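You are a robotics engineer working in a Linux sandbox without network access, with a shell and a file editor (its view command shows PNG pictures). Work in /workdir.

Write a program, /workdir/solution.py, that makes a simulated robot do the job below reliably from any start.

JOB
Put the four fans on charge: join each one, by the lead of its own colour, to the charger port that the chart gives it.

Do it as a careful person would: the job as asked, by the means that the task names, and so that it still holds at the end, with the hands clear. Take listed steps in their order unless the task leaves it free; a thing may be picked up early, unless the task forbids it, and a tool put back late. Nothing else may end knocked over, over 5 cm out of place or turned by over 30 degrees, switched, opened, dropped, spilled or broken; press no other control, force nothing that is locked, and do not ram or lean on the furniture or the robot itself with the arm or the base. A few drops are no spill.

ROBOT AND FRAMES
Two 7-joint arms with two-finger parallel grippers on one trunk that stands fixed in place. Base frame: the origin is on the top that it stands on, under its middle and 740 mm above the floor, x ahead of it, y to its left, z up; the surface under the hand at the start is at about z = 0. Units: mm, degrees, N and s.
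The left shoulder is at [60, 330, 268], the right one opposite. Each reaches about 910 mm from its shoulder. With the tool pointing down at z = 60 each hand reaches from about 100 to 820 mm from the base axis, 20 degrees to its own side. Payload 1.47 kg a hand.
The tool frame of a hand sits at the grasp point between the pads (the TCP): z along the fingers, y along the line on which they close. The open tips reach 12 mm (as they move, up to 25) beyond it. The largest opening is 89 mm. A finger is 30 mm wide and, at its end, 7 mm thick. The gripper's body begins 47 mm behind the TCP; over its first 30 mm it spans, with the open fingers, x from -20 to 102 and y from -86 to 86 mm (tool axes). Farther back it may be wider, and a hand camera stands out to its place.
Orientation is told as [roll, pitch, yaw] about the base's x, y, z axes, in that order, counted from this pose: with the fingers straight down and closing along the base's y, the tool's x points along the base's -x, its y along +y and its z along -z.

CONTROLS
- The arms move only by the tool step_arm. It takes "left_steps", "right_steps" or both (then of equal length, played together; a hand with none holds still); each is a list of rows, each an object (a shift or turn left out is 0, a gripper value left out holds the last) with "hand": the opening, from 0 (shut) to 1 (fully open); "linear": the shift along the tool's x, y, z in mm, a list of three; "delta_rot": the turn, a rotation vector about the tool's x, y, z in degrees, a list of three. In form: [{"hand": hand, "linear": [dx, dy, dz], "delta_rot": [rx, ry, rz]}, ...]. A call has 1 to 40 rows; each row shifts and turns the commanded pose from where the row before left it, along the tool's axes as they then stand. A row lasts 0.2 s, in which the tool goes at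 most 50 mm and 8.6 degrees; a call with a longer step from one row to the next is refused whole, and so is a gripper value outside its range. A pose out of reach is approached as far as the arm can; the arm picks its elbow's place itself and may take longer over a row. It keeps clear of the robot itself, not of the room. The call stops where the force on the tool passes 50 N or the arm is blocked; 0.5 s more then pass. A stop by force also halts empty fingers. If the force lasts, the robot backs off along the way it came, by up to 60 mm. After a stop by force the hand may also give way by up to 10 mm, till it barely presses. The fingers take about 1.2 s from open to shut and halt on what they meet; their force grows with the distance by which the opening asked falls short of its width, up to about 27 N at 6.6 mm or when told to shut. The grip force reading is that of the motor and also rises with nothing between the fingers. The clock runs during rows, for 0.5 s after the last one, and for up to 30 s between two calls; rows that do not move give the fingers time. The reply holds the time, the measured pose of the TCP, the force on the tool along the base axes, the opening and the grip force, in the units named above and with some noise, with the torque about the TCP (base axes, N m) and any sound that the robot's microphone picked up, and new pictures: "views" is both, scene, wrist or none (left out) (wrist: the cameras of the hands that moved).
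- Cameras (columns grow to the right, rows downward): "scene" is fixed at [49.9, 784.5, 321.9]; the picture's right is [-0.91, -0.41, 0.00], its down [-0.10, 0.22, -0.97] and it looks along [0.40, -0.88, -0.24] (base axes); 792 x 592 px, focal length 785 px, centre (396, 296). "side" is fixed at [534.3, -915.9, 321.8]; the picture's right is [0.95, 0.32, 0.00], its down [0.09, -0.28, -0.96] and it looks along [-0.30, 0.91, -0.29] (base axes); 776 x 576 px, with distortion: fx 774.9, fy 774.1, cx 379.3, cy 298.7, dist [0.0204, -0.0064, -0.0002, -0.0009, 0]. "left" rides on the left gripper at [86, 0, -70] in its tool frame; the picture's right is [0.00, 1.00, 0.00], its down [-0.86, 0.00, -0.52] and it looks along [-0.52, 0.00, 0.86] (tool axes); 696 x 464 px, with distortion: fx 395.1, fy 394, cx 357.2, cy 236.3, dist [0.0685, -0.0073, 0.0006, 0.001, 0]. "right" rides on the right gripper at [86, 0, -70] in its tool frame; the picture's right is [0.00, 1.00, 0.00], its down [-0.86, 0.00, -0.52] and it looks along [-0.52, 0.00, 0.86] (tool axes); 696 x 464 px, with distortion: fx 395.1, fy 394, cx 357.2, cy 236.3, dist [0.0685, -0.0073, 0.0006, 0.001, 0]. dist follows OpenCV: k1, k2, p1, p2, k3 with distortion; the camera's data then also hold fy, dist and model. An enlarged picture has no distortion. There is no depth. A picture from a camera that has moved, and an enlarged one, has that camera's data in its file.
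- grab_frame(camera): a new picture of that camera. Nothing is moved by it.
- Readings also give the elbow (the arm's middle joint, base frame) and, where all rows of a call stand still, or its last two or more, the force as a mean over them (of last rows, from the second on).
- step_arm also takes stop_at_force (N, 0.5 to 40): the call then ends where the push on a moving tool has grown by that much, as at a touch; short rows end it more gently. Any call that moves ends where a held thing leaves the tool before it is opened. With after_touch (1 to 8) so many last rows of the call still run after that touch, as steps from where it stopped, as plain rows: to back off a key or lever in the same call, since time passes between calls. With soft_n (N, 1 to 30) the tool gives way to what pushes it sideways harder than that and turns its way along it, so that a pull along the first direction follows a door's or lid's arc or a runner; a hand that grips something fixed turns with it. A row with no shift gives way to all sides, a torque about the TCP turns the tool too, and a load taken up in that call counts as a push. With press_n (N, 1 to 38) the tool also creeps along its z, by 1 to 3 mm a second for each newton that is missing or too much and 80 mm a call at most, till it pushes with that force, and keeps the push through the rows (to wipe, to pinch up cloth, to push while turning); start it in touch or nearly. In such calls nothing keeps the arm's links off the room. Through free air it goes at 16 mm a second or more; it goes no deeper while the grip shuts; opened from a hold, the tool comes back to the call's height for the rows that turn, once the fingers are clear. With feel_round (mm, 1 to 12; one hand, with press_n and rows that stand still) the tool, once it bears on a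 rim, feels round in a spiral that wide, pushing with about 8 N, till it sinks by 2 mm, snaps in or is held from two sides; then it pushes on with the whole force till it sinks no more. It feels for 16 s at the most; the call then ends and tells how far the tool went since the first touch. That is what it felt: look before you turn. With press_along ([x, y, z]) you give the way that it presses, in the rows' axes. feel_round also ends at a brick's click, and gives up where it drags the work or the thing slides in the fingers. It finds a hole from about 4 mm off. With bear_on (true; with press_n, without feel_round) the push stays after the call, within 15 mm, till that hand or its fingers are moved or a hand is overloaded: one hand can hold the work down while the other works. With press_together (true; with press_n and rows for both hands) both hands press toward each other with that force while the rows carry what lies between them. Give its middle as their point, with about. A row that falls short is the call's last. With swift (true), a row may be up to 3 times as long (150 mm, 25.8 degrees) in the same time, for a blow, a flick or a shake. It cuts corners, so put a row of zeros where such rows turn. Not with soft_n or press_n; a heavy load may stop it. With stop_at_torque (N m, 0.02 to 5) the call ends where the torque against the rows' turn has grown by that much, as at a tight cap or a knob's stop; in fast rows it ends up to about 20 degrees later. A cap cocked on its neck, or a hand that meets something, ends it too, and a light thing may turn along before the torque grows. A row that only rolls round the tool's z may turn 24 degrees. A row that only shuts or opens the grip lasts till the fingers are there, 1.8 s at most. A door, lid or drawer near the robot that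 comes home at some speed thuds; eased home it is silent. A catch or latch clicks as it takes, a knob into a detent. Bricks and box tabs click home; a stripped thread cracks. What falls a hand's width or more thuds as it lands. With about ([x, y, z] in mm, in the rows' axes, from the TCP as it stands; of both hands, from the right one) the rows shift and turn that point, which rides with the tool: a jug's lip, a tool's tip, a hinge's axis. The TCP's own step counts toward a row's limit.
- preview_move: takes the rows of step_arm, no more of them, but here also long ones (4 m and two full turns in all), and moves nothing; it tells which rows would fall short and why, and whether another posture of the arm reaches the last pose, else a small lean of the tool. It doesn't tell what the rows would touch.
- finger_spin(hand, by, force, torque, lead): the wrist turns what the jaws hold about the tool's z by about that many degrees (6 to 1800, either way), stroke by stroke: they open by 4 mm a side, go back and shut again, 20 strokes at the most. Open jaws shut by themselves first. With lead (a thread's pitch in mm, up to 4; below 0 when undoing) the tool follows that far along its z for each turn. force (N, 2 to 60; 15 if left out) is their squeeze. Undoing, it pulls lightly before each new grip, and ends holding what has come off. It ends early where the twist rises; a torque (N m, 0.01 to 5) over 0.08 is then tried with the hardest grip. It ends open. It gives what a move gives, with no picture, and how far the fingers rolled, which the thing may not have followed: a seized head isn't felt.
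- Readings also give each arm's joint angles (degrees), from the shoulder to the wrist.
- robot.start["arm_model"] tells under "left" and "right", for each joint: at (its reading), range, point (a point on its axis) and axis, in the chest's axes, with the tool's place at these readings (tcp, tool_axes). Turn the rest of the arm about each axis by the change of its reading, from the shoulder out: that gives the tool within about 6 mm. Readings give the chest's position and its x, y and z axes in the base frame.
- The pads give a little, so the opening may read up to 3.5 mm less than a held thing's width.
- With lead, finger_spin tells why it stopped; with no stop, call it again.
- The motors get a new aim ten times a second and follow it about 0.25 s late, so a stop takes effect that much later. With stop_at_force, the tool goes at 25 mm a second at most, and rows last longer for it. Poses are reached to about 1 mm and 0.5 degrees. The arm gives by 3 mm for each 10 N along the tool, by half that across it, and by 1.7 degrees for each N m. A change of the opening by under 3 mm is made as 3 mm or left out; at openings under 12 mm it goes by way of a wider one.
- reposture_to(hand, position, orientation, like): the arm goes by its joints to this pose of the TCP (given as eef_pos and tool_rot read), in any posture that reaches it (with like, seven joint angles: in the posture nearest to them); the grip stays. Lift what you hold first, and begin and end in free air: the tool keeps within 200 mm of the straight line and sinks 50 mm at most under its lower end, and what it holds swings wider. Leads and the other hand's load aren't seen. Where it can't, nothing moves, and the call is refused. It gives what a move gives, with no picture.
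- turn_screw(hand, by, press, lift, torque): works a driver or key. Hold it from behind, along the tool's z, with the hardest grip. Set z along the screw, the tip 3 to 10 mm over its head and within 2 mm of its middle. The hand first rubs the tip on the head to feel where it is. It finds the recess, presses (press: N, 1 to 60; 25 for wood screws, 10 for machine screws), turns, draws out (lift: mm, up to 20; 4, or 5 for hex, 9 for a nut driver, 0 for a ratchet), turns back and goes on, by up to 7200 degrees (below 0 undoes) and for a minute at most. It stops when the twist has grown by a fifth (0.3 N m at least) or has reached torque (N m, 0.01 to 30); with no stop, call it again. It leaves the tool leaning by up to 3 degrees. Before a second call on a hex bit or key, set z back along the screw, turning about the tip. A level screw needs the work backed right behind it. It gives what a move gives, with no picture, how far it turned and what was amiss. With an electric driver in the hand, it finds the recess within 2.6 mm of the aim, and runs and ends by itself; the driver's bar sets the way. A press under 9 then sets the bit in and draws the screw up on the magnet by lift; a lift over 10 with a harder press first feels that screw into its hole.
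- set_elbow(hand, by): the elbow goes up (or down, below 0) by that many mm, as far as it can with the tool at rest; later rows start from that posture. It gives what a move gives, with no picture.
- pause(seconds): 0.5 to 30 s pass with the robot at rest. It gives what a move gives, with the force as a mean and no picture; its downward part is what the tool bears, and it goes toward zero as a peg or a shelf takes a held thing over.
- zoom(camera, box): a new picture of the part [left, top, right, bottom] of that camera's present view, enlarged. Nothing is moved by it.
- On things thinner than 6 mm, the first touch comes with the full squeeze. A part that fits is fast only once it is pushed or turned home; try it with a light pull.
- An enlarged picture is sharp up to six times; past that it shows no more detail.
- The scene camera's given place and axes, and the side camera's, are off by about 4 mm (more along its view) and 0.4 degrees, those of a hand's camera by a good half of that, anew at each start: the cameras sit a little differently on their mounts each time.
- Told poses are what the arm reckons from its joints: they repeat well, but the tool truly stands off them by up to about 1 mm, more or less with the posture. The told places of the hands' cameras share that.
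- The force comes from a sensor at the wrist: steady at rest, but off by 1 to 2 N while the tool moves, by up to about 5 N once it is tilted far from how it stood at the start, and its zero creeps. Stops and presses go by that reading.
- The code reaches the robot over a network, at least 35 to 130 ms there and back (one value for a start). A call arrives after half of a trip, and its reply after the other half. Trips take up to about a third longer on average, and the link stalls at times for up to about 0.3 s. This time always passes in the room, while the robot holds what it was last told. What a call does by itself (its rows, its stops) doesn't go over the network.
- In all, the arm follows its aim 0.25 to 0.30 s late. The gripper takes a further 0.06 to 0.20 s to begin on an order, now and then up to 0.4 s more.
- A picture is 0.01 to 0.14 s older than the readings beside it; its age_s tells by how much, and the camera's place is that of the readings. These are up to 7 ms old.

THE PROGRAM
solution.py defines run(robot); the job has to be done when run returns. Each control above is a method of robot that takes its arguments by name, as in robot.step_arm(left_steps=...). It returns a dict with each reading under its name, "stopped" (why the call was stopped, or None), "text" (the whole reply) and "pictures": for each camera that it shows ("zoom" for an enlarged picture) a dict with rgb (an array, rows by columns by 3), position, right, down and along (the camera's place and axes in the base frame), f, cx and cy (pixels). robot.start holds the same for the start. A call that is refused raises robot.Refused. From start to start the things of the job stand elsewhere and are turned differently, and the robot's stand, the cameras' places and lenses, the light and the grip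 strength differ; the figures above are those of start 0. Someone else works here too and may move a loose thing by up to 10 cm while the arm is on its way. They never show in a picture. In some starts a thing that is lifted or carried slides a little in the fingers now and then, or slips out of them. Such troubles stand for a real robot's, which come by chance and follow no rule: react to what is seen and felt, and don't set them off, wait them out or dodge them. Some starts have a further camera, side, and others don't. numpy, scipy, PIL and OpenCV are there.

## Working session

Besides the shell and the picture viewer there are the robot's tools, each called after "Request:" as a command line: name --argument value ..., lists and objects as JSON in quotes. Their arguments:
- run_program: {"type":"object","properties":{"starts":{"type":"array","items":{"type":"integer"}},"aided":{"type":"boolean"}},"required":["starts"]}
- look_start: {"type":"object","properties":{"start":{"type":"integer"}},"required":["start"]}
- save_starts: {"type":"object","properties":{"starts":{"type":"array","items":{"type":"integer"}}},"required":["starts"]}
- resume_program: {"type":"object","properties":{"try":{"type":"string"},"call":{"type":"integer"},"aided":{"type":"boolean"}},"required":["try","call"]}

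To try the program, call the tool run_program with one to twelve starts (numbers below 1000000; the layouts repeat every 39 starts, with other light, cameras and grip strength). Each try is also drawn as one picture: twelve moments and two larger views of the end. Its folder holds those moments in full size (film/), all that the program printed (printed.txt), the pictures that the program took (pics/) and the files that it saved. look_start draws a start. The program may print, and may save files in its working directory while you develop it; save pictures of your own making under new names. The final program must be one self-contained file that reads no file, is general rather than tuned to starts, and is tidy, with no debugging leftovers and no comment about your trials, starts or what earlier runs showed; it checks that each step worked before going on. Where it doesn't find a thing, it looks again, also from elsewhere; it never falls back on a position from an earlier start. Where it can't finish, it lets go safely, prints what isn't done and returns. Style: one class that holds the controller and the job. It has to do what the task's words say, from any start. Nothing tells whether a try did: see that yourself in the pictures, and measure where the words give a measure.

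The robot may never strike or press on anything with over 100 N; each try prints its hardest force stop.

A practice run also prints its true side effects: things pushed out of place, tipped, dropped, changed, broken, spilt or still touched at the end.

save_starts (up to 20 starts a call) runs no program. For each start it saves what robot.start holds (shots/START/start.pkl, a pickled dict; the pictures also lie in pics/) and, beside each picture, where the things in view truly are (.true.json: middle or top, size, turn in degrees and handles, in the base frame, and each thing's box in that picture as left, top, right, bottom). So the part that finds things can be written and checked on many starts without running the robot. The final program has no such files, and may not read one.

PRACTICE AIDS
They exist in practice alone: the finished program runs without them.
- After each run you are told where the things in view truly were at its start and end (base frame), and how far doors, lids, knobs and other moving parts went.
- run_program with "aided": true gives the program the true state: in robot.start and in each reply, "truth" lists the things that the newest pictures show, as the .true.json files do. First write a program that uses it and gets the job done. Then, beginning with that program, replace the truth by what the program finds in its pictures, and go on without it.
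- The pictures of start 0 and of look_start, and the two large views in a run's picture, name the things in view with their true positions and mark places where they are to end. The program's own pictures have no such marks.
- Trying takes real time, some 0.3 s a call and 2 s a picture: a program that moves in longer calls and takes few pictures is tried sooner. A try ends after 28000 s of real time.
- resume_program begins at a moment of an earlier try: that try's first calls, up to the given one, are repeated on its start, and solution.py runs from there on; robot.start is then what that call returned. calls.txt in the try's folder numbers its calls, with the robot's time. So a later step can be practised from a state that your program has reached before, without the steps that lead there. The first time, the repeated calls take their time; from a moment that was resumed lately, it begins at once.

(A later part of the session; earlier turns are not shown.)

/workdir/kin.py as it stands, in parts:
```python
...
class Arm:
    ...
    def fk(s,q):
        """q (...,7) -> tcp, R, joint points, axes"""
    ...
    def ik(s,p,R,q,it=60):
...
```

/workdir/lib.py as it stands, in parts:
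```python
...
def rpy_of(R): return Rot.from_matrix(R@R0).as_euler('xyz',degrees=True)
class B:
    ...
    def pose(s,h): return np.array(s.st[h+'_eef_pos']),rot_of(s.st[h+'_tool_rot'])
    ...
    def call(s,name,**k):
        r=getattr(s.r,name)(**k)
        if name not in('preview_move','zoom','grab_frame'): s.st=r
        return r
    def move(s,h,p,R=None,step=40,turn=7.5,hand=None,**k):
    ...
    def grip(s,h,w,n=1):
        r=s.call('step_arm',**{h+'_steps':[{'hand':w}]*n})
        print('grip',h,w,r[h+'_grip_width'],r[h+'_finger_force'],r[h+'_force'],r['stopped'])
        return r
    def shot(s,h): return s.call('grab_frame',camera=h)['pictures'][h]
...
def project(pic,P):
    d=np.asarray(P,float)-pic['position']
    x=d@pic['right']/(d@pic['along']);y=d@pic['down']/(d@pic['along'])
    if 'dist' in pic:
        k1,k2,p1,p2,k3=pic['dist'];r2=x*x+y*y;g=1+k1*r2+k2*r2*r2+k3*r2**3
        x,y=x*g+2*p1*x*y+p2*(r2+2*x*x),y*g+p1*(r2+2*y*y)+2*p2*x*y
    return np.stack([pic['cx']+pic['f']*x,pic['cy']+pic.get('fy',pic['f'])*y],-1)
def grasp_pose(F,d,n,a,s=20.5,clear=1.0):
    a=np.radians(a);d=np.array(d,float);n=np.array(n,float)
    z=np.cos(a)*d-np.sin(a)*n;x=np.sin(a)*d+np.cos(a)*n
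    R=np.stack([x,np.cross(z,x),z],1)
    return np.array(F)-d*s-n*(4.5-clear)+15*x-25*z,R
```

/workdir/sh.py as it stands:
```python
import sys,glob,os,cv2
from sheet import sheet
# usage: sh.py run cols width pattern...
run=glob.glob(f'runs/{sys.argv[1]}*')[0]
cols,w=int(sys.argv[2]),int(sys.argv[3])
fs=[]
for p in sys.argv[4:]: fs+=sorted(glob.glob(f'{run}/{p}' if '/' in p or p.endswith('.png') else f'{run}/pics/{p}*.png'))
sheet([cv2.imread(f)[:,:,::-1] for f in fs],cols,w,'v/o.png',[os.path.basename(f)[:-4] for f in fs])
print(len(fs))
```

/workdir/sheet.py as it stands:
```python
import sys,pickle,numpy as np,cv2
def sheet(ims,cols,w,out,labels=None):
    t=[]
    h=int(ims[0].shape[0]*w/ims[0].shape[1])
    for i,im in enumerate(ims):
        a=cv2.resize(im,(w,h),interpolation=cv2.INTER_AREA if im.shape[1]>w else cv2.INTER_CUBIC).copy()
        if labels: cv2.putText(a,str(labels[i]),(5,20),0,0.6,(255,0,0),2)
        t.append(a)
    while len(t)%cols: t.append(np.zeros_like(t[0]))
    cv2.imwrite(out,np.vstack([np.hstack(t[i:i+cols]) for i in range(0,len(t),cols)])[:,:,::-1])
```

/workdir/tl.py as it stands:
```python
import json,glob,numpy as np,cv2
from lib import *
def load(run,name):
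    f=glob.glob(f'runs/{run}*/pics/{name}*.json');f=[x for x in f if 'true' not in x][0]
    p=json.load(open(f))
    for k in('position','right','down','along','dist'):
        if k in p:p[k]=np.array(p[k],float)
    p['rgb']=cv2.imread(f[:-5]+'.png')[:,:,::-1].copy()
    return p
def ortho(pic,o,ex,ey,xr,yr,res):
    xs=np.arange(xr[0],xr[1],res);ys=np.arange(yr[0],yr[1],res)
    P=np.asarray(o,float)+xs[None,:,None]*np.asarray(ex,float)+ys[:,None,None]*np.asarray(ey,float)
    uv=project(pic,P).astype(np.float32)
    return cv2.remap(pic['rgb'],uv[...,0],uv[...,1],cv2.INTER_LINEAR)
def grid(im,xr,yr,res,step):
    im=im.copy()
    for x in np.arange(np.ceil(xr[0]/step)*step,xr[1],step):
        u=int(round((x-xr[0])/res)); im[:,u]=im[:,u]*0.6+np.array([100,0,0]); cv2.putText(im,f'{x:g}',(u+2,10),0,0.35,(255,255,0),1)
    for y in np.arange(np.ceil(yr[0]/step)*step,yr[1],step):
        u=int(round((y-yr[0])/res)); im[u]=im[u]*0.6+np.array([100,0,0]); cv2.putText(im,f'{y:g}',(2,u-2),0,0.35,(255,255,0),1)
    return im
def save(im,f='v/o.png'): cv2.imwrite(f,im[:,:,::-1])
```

View /workdir/v/o.png

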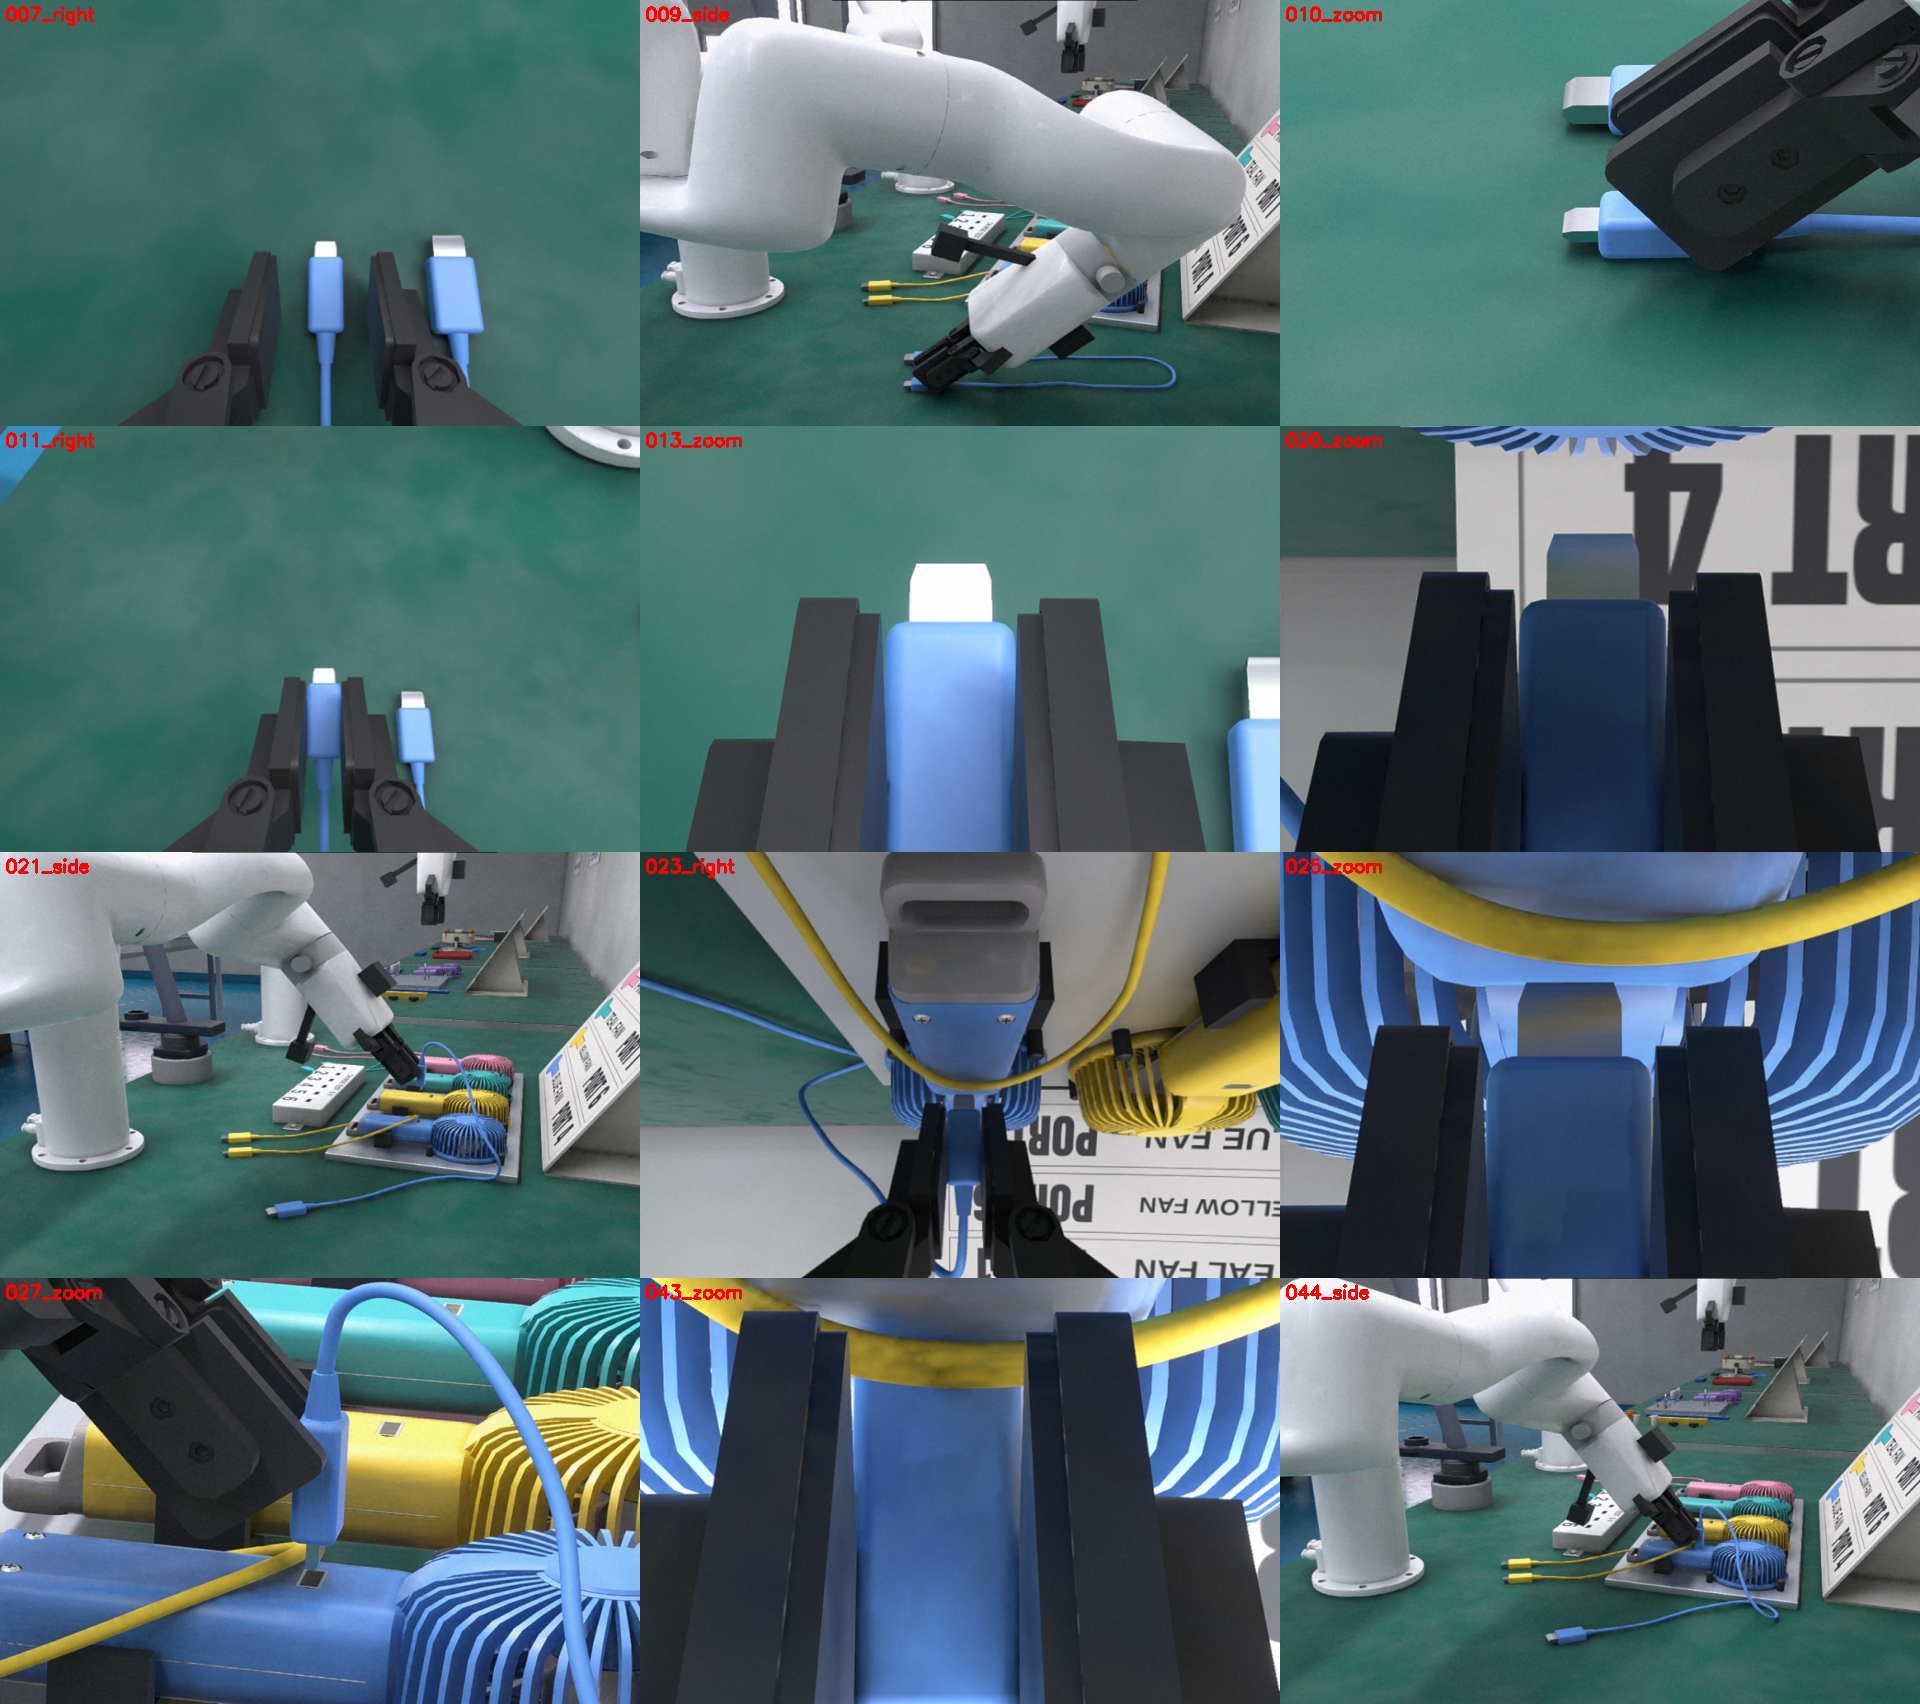

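```bash
cd /workdir
python3 -c "
from tl import *
import pickle
def st(i,c): return pickle.load(open(f'shots/{i}/start.pkl','rb'))['pictures'][c]
for i in range(29):
    p=st(i,'side'); print(i,p['position'],p['along'].round(2),end=' | ')
xr,yr=(-120,480),(-350,350)
save(np.hstack([grid(ortho(st(16,'side'),[0,0,z],[1,0,0],[0,1,0],xr,yr,0.8),xr,yr,0.8,50) for z in (10,100)]))
xr,yr=(-150,850),(-400,30)
save(np.vstack([grid(ortho(st(i,c),[0,y,0],[1,0,0],[0,0,-1],xr,yr,0.7),xr,yr,0.7,50) for i,c,y in ((10,'side',0),(16,'scene',130))]),'v/g.png')
"
```

```text
0 [ 534.3 -915.9  321.8] [-0.3   0.91 -0.29] | 1 [  96.6  -11.5 1107.1] [ 0.21  0.06 -0.98] | 2 [  82.5  -16.1 1053.4] [ 0.24  0.07 -0.97] | 3 [ -43.9   21.6 1029.1] [ 0.37  0.04 -0.93] | 4 [  15.5   83.6 1065.5] [ 0.29 -0.04 -0.96] | 5 [  21.7  -44.8 1152.4] [ 0.23 -0.06 -0.97] | 6 [  85.4  256.  1098.3] [ 0.17 -0.16 -0.97] | 7 [ 127.6  115.2 1072.1] [ 0.14 -0.1  -0.99] | 8 [643.8 786.1 372.1] [-0.42 -0.86 -0.28] | 9 [  46.8  481.8 1122.6] [ 0.25 -0.35 -0.9 ] | 10 [374.3 764.6 344. ] [-0.12 -0.96 -0.25] | 11 [-183.5 -241.8 1341.9] [ 0.4   0.13 -0.91] | 12 [ 186.3  140.9 1107.1] [ 0.08 -0.07 -0.99] | 13 [  99.   -88.1 1052.2] [ 0.19  0.12 -0.97] | 14 [  57.3 -251.8 1036.2] [ 0.24  0.18 -0.95] | 15 [  29.6  -59.8 1056.3] [ 0.29  0.07 -0.95] | 16 [ -76.6 -209.2 1107.7] [ 0.29  0.12 -0.95] | 17 [  16.8 -256.   997.9] [ 0.3   0.2  -0.93] | 18 [-170.9 -151.1 1364.5] [ 0.35  0.17 -0.92] | 19 [  82.6  267.5 1084.8] [ 0.21 -0.2  -0.96] | 20 [  56.5   30.4 1062.6] [ 0.25 -0.04 -0.97] | 21 [-128.9  239.1 1021.8] [ 0.37 -0.27 -0.89] | 22 [   7.1 -524.1  880.9] [ 0.36  0.57 -0.74] | 23 [ 326.5 -707.9  314. ] [-0.02  0.97 -0.22] | 24 [  89.4 -522.9 1120.6] [ 0.2   0.37 -0.91] | 25 [ -13.3   69.1 1040.4] [ 0.34 -0.08 -0.94] | 26 [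 -45.7   10.7 1019.3] [ 0.37  0.06 -0.93] | 27 [ 205.2  154.8 1113.2] [ 0.05 -0.08 -1.  ] | 28 [  28.3  105.4 1063.9] [ 0.28 -0.06 -0.96] | 
```

View /workdir/v/o.png

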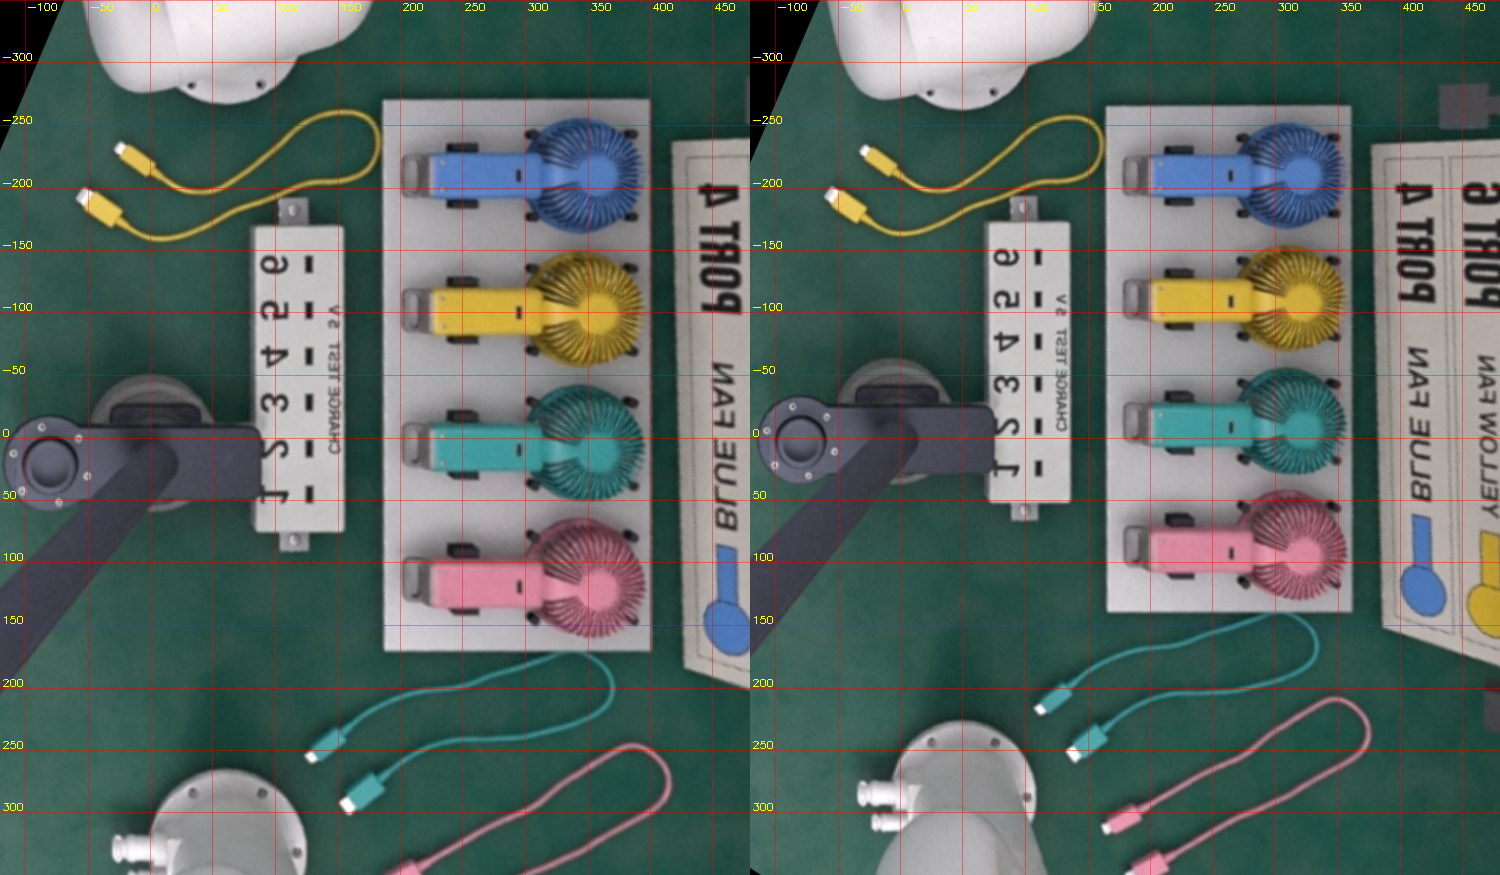

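View /workdir/v/g.png

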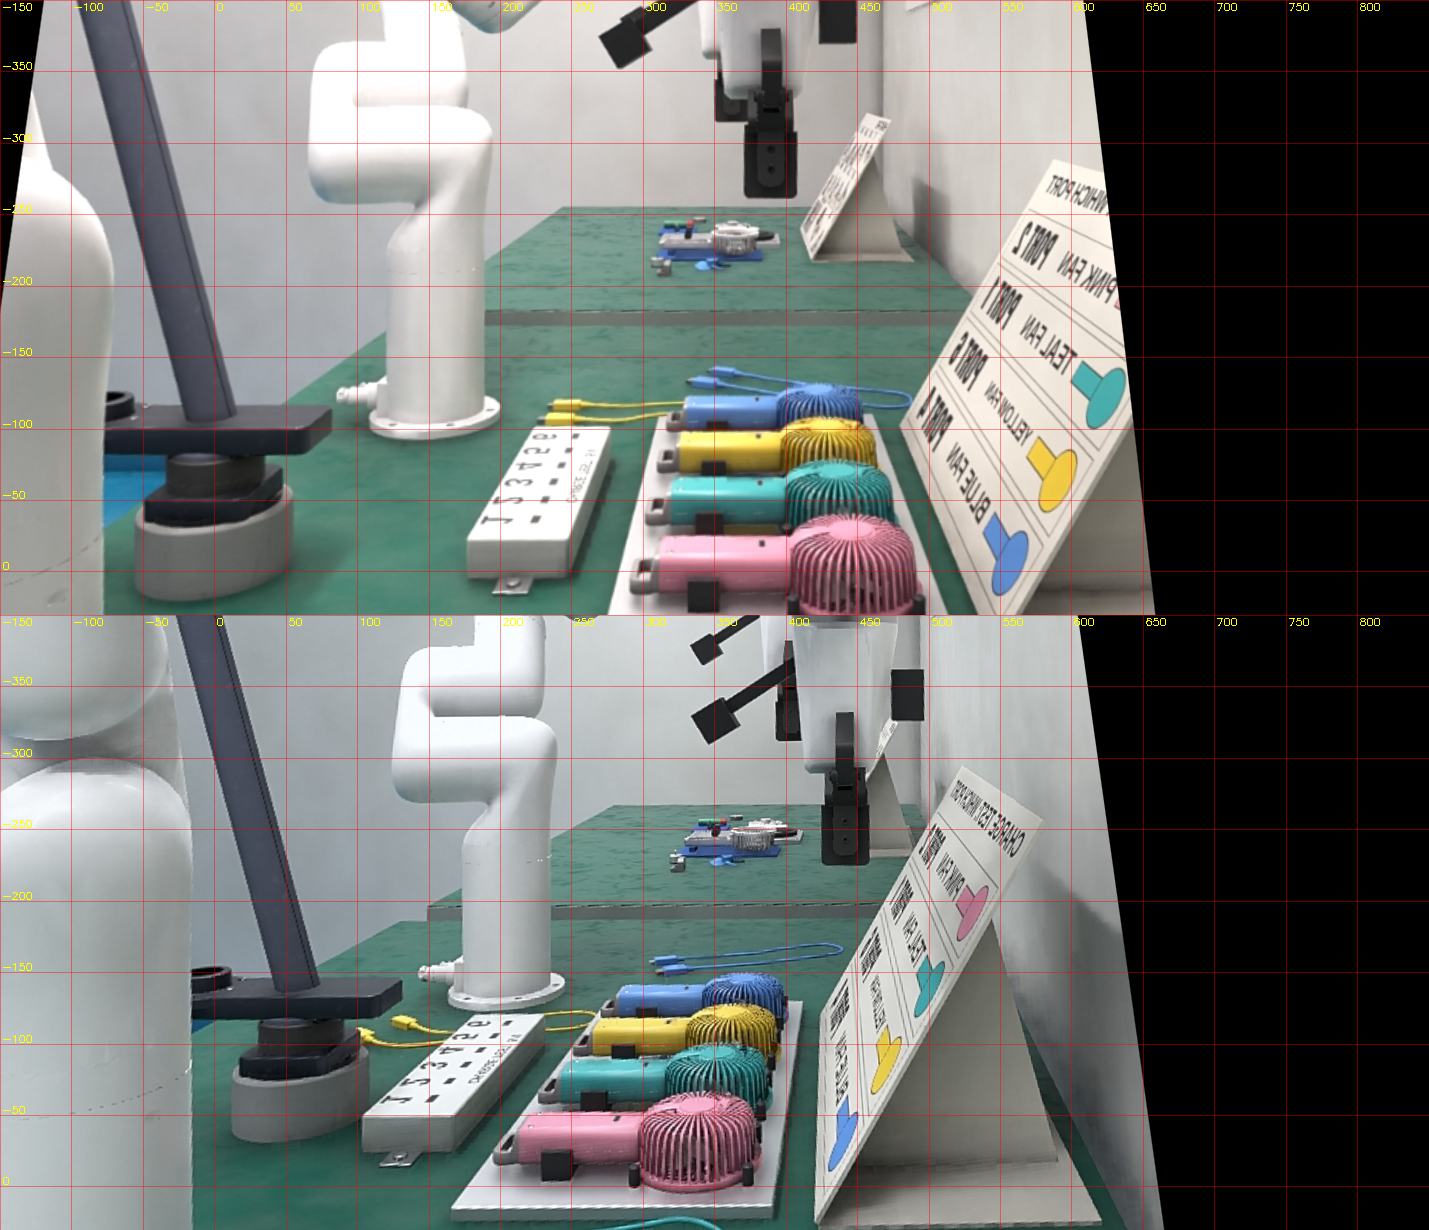

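```bash
cd /workdir
cat lib.py kin.py > solution.py; cat >> solution.py <<'E'
def show(r,h): print('  ',r['time'],r[h+'_eef_pos'],r[h+'_tool_rot'],r[h+'_force'],r[h+'_grip_width'],r[h+'_joint angles'],str(r['stopped'])[:80],[l for l in r['text'].split('\n') if not l.startswith(('left','right','chest','time'))])
def run(robot):
    b=B(robot)
    arms={h:Arm(robot.start['arm_model'][h]) for h in('left','right')}
    rng=np.random.default_rng(0)
    def best(h,p,R,near=None,neg=False):
        A=arms[h]
        q,e=A.ik(np.array(p,float),R,rng.uniform(A.lo,A.hi,(500,7)))
        q=q[e<1e-3];P=A.fk(q)[2];sg=1 if h=='left' else -1
        cost=np.abs(q[:,2]+0.6)*0.5+np.abs(q[:,0]-0.8)*0.5+10*(np.minimum(q-A.lo,A.hi-q).min(1)<0.2)+10*(q[:,5]<0.3)+10*(P[:,3,2]<300)+10*(q[:,3]>2.85)+(3*(q[:,6]>0) if neg else 0)
        if near is not None: cost+=np.abs(q-near).sum(1)*0.5
        return q[np.argmin(cost)]
    def go(h,q):
        A=arms[h];t,R,_,_=A.fk(q)
        r=b.call('reposture_to',hand=h,position=t.tolist(),orientation=rpy_of(R).tolist(),like=np.degrees(q).tolist());show(r,h)
    def qn(h): return np.radians(b.st[h+'_joint angles'])
    def plug(name):
        for c in ('scene','side'):
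            for t in b.call('grab_frame',camera=c)['truth']:
                if t['name']==name: print(t);return t
    def job(h,colour,size,P,way,a=38):
        t=plug(f'{size} {colour} plug');y=np.radians(t['yaw']-90);d=np.array([np.cos(y),np.sin(y),0])
        F=np.array(t['centre'][:2]+[4.5])+d*(14.5 if size=='large' else 15.75)
        s=30*np.sin(np.radians(a))+1.5
        p,R=grasp_pose(F,d,[0,0,1],a,s)
        b.grip(h,0.33)
        go(h,best(h,p+[0,0,130],R,neg=True))
        b.move(h,p+[0,0,6],R,views='wrist')
        r=b.move(h,p-[0,0,8],R,step=2,stop_at_force=3);show(r,h)
        b.move(h,b.pose(h)[0]+[0,0,1],R)
        b.grip(h,0)
        b.move(h,p+[0,0,110],R,views='wrist')
        P=np.array(P,float)
        p2,R2=grasp_pose(P,[0,0,-1],[way,0,0],a,s)
        q0=qn(h);q1=best(h,p2+[0,0,75],R2,q0);A=arms[h]
        t0,t1=A.fk(q0)[0],A.fk(q1)[0]
        for f in (0.25,0.5,0.75,1):
            q=q0+(q1-q0)*f;R=A.fk(q)[1]
            go(h,A.ik(t0+(t1-t0)*f,R,q[None])[0][0])
            if f in(0.5,1): b.shot('side')
        pic=b.shot(h);u,v=project(pic,P)
        z=b.call('zoom',camera=h,box=[int(u-45),int(v-45),int(u+45),int(v+45)])['pictures']['zoom'];print(z['rgb'].shape,z['f'])
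        b.move(h,p2+[0,0,13],R2,step=20,turn=5,views='wrist')
        for k in range(24):
            r=b.move(h,p2+[0,0,10-k*0.75],R2,step=1)
            if 'heard' in r['text'] or r[h+'_force'][2]>25:break
        show(r,h)
        b.shot('side')
        b.move(h,b.pose(h)[0],R2)
        b.grip(h,0.27)
        b.move(h,p2-R2[:,2]*30+[0,0,10],R2)
        b.move(h,p2-R2[:,2]*40+[0,0,120],R2,views='both')
    b.move('left',[250,600,280])
    job('right','yellow','large',[272,-135,30],1)
    job('right','yellow','small',[432,-103,42.2],1)
    job('right','blue','large',[272,-67,30],-1)
    job('right','blue','small',[432,-209,42.2],1)
    b.shot('side')
E
```

```text
(no output)
```

Request:
run_program --starts '[0]' --aided true

```text
start 0: the program ran to its end; ended at 149 s after 131 calls; force stops 0; side effects: none; picture: runs/006_start0/film.png
truly, at the start (base frame, mm): pink charging lead middle [272.0, 248.0, 2.0]; large pink plug middle [161.0, 266.0, 5.0], turned -117.0 degrees; small pink plug middle [140.0, 223.0, 5.0], turned -117.0 degrees; teal charging lead middle [300.0, 158.0, 2.0]; large teal plug middle [219.0, 134.0, 5.0], turned -124.0 degrees; small teal plug middle [193.0, 94.0, 5.0], turned -124.0 degrees; yellow charging lead middle [344.0, -215.0, 18.0]; large yellow plug middle [217.0, -244.0, 5.0], turned -64.0 degrees; small yellow plug middle [239.0, -287.0, 5.0], turned -64.0 degrees; blue charging lead middle [473.0, -387.0, 2.0]; large blue plug middle [342.0, -408.0, 5.0], turned -71.0 degrees; small blue plug middle [359.0, -453.0, 5.0], turned -71.0 degrees; blue hand fan middle [442.0, -209.0, 31.0], turned -90.0 degrees; yellow hand fan middle [442.0, -103.0, 31.0], turned -90.0 degrees; pink hand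 fan middle [442.0, 109.0, 31.0], turned -90.0 degrees; teal hand fan middle [442.0, 3.0, 31.0], turned -90.0 degrees
truly, at the end (base frame, mm): pink charging lead middle [272.0, 248.0, 2.0]; large pink plug middle [161.0, 266.0, 5.0], turned -117.0 degrees; small pink plug middle [140.0, 223.0, 5.0], turned -117.0 degrees; teal charging lead middle [300.0, 158.0, 2.0]; large teal plug middle [219.0, 134.0, 5.0], turned -124.0 degrees; small teal plug middle [193.0, 94.0, 5.0], turned -124.0 degrees; yellow charging lead middle [384.0, -177.0, 47.0]; large yellow plug middle [219.0, -211.0, 5.0], turned -121.0 degrees; small yellow plug middle [432.0, -103.0, 58.0], turned 91.0 degrees; blue charging lead middle [380.0, -138.0, 71.0]; large blue plug middle [272.0, -68.0, 45.0], turned -90.0 degrees; small blue plug middle [433.0, -209.0, 58.0], turned 90.0 degrees; blue hand fan middle [442.0, -209.0, 31.0], turned -90.0 degrees; yellow hand fan middle [442.0, -103.0, 31.0], turned -90.0 degrees; teal hand fan middle [442.0, 3.0, 31.0], turned -90.0 degrees; port chart middle [667.0, -26.0, 133.0], turned -90.0 degrees
7.7] None []
   127.8 [402.4, -311.6, 143.2] [44.3, 5.9, 132.4] [-0.1, -0.1, -0.6] 13.2 [45.1, 14.8, -28.9, 119.6, -16.0, 86.2, 71.3] None []
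   130.2 [428.4, -260.7, 145.2] [34.0, -23.3, 144.9] [-0.3, 0.1, -0.3] 13.2 [41.2, 23.2, -29.9, 106.1, 1.6, 93.0, 36.7] None []
   131.7 [455.9, -208.6, 148.0] [-0.3, -38.0, -179.8] [-0.4, 0.3, -0.3] 13.2 [39.8, 29.0, -33.2, 97.6, 18.5, 96.9, 0.3] None []
(460, 696, 3) 2052.7
move right [ 455.7 -209.    85.6] err [-0.4 -0.2 -0.1] 0.32 None [-0.1, 0.0, -0.1] [38.7, 34.2, -31.1, 100.7, 20.4, 89.2, -1.2]
move right [ 455.7 -209.    82.6] err [ 0.3  0.  -0.7] 0.13 None [-0.6, 0.0, -0.2] [38.3, 34.7, -30.8, 100.5, 20.8, 89.0, -1.7]
move right [ 455.7 -209.    81.9] err [ 0.3 -0.1  0.1] 0.13 None [-0.5, 0.3, -0.3] [38.3, 34.7, -30.8, 100.5, 20.8, 89.0, -1.7]
move right [ 455.7 -209.    81.1] err [-0.6 -0.7  0.7] 0.13 None [-0.3, 0.6, -0.3] [38.4, 34.5, -30.8, 100.8, 20.8, 88.9, -1.8]
move right [ 455.7 -209.    80.4] err [ 0.3 -0.1  0.1] 0.27 None [-2.1, -0.3, 2.3] [38.5, 34.7, -30.8, 100.8, 20.7, 88.5, -1.5]
move right [ 455.7 -209.    79.6] err [ 0.2 -0.1  0.8] 0.26 None [-1.7, -0.3, 3.0] [38.5, 34.6, -30.8, 100.9, 20.7, 88.4, -1.5]
move right [ 455.7 -209.    78.9] err [0.3 0.2 0.6] 0.26 None [-0.1, -0.8, 4.4] [38.2, 34.8, -30.6, 100.7, 20.9, 88.6, -1.9]
move right [ 455.7 -209.    78.1] err [0.4 0.1 1.1] 0.37 None [-0.4, -0.7, 6.1] [38.1, 34.9, -30.7, 100.7, 21.1, 88.6, -1.6]
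move right [ 455.7 -209.    77.4] err [0.6 0.6 1.4] 0.28 None [-1.5, 0.6, 9.4] [38.3, 35.1, -30.5, 100.4, 20.8, 88.7, -1.6]
move right [ 455.7 -209.    76.6] err [0.2 0.2 0.6] 0.34 None [-1.4, 0.3, 11.8] [38.2, 34.9, -30.5, 100.9, 20.9, 88.1, -2.0]
move right [ 455.7 -209.    75.9] err [0.3 0.2 1.1] 0.25 None [-1.5, 0.6, 13.8] [38.2, 35.1, -30.5, 100.7, 21.0, 88.3, -1.5]
move right [ 455.7 -209.    75.1] err [ 0.3  0.  -1.1] 0.5 None [0.6, 1.4, 9.3] [38.2, 35.0, -30.5, 101.3, 21.1, 87.4, -1.6]
   144.2 [456.0, -209.0, 74.0] [0.0, -37.6, 179.7] [0.6, 1.4, 9.3] 13.2 [38.2, 35.0, -30.5, 101.3, 21.1, 87.4, -1.6] None ['heard: snap']
move right [ 456. -209.   74.] err [ 0.4  0.2 -0.4] 0.39 None [-0.6, 1.1, 11.1] [37.9, 35.7, -30.2, 100.4, 21.0, 88.3, -2.0]
grip right 0.27 24.0 0.1 [-0.5, 0.0, -0.5] None
move right [ 474.2 -209.   106.3] err [-3.3 -1.  -4.3] 0.5 None [-0.5, 0.4, -0.1] [36.8, 35.2, -30.4, 95.7, 19.7, 92.8, -1.0]
move right [ 480.3 -209.   224.2] err [ 0.4 -0.3 -0.5] 0.42 None [-0.3, 0.0, -0.2] [34.6, 29.1, -30.6, 83.5, 17.0, 109.4, 2.8]
```

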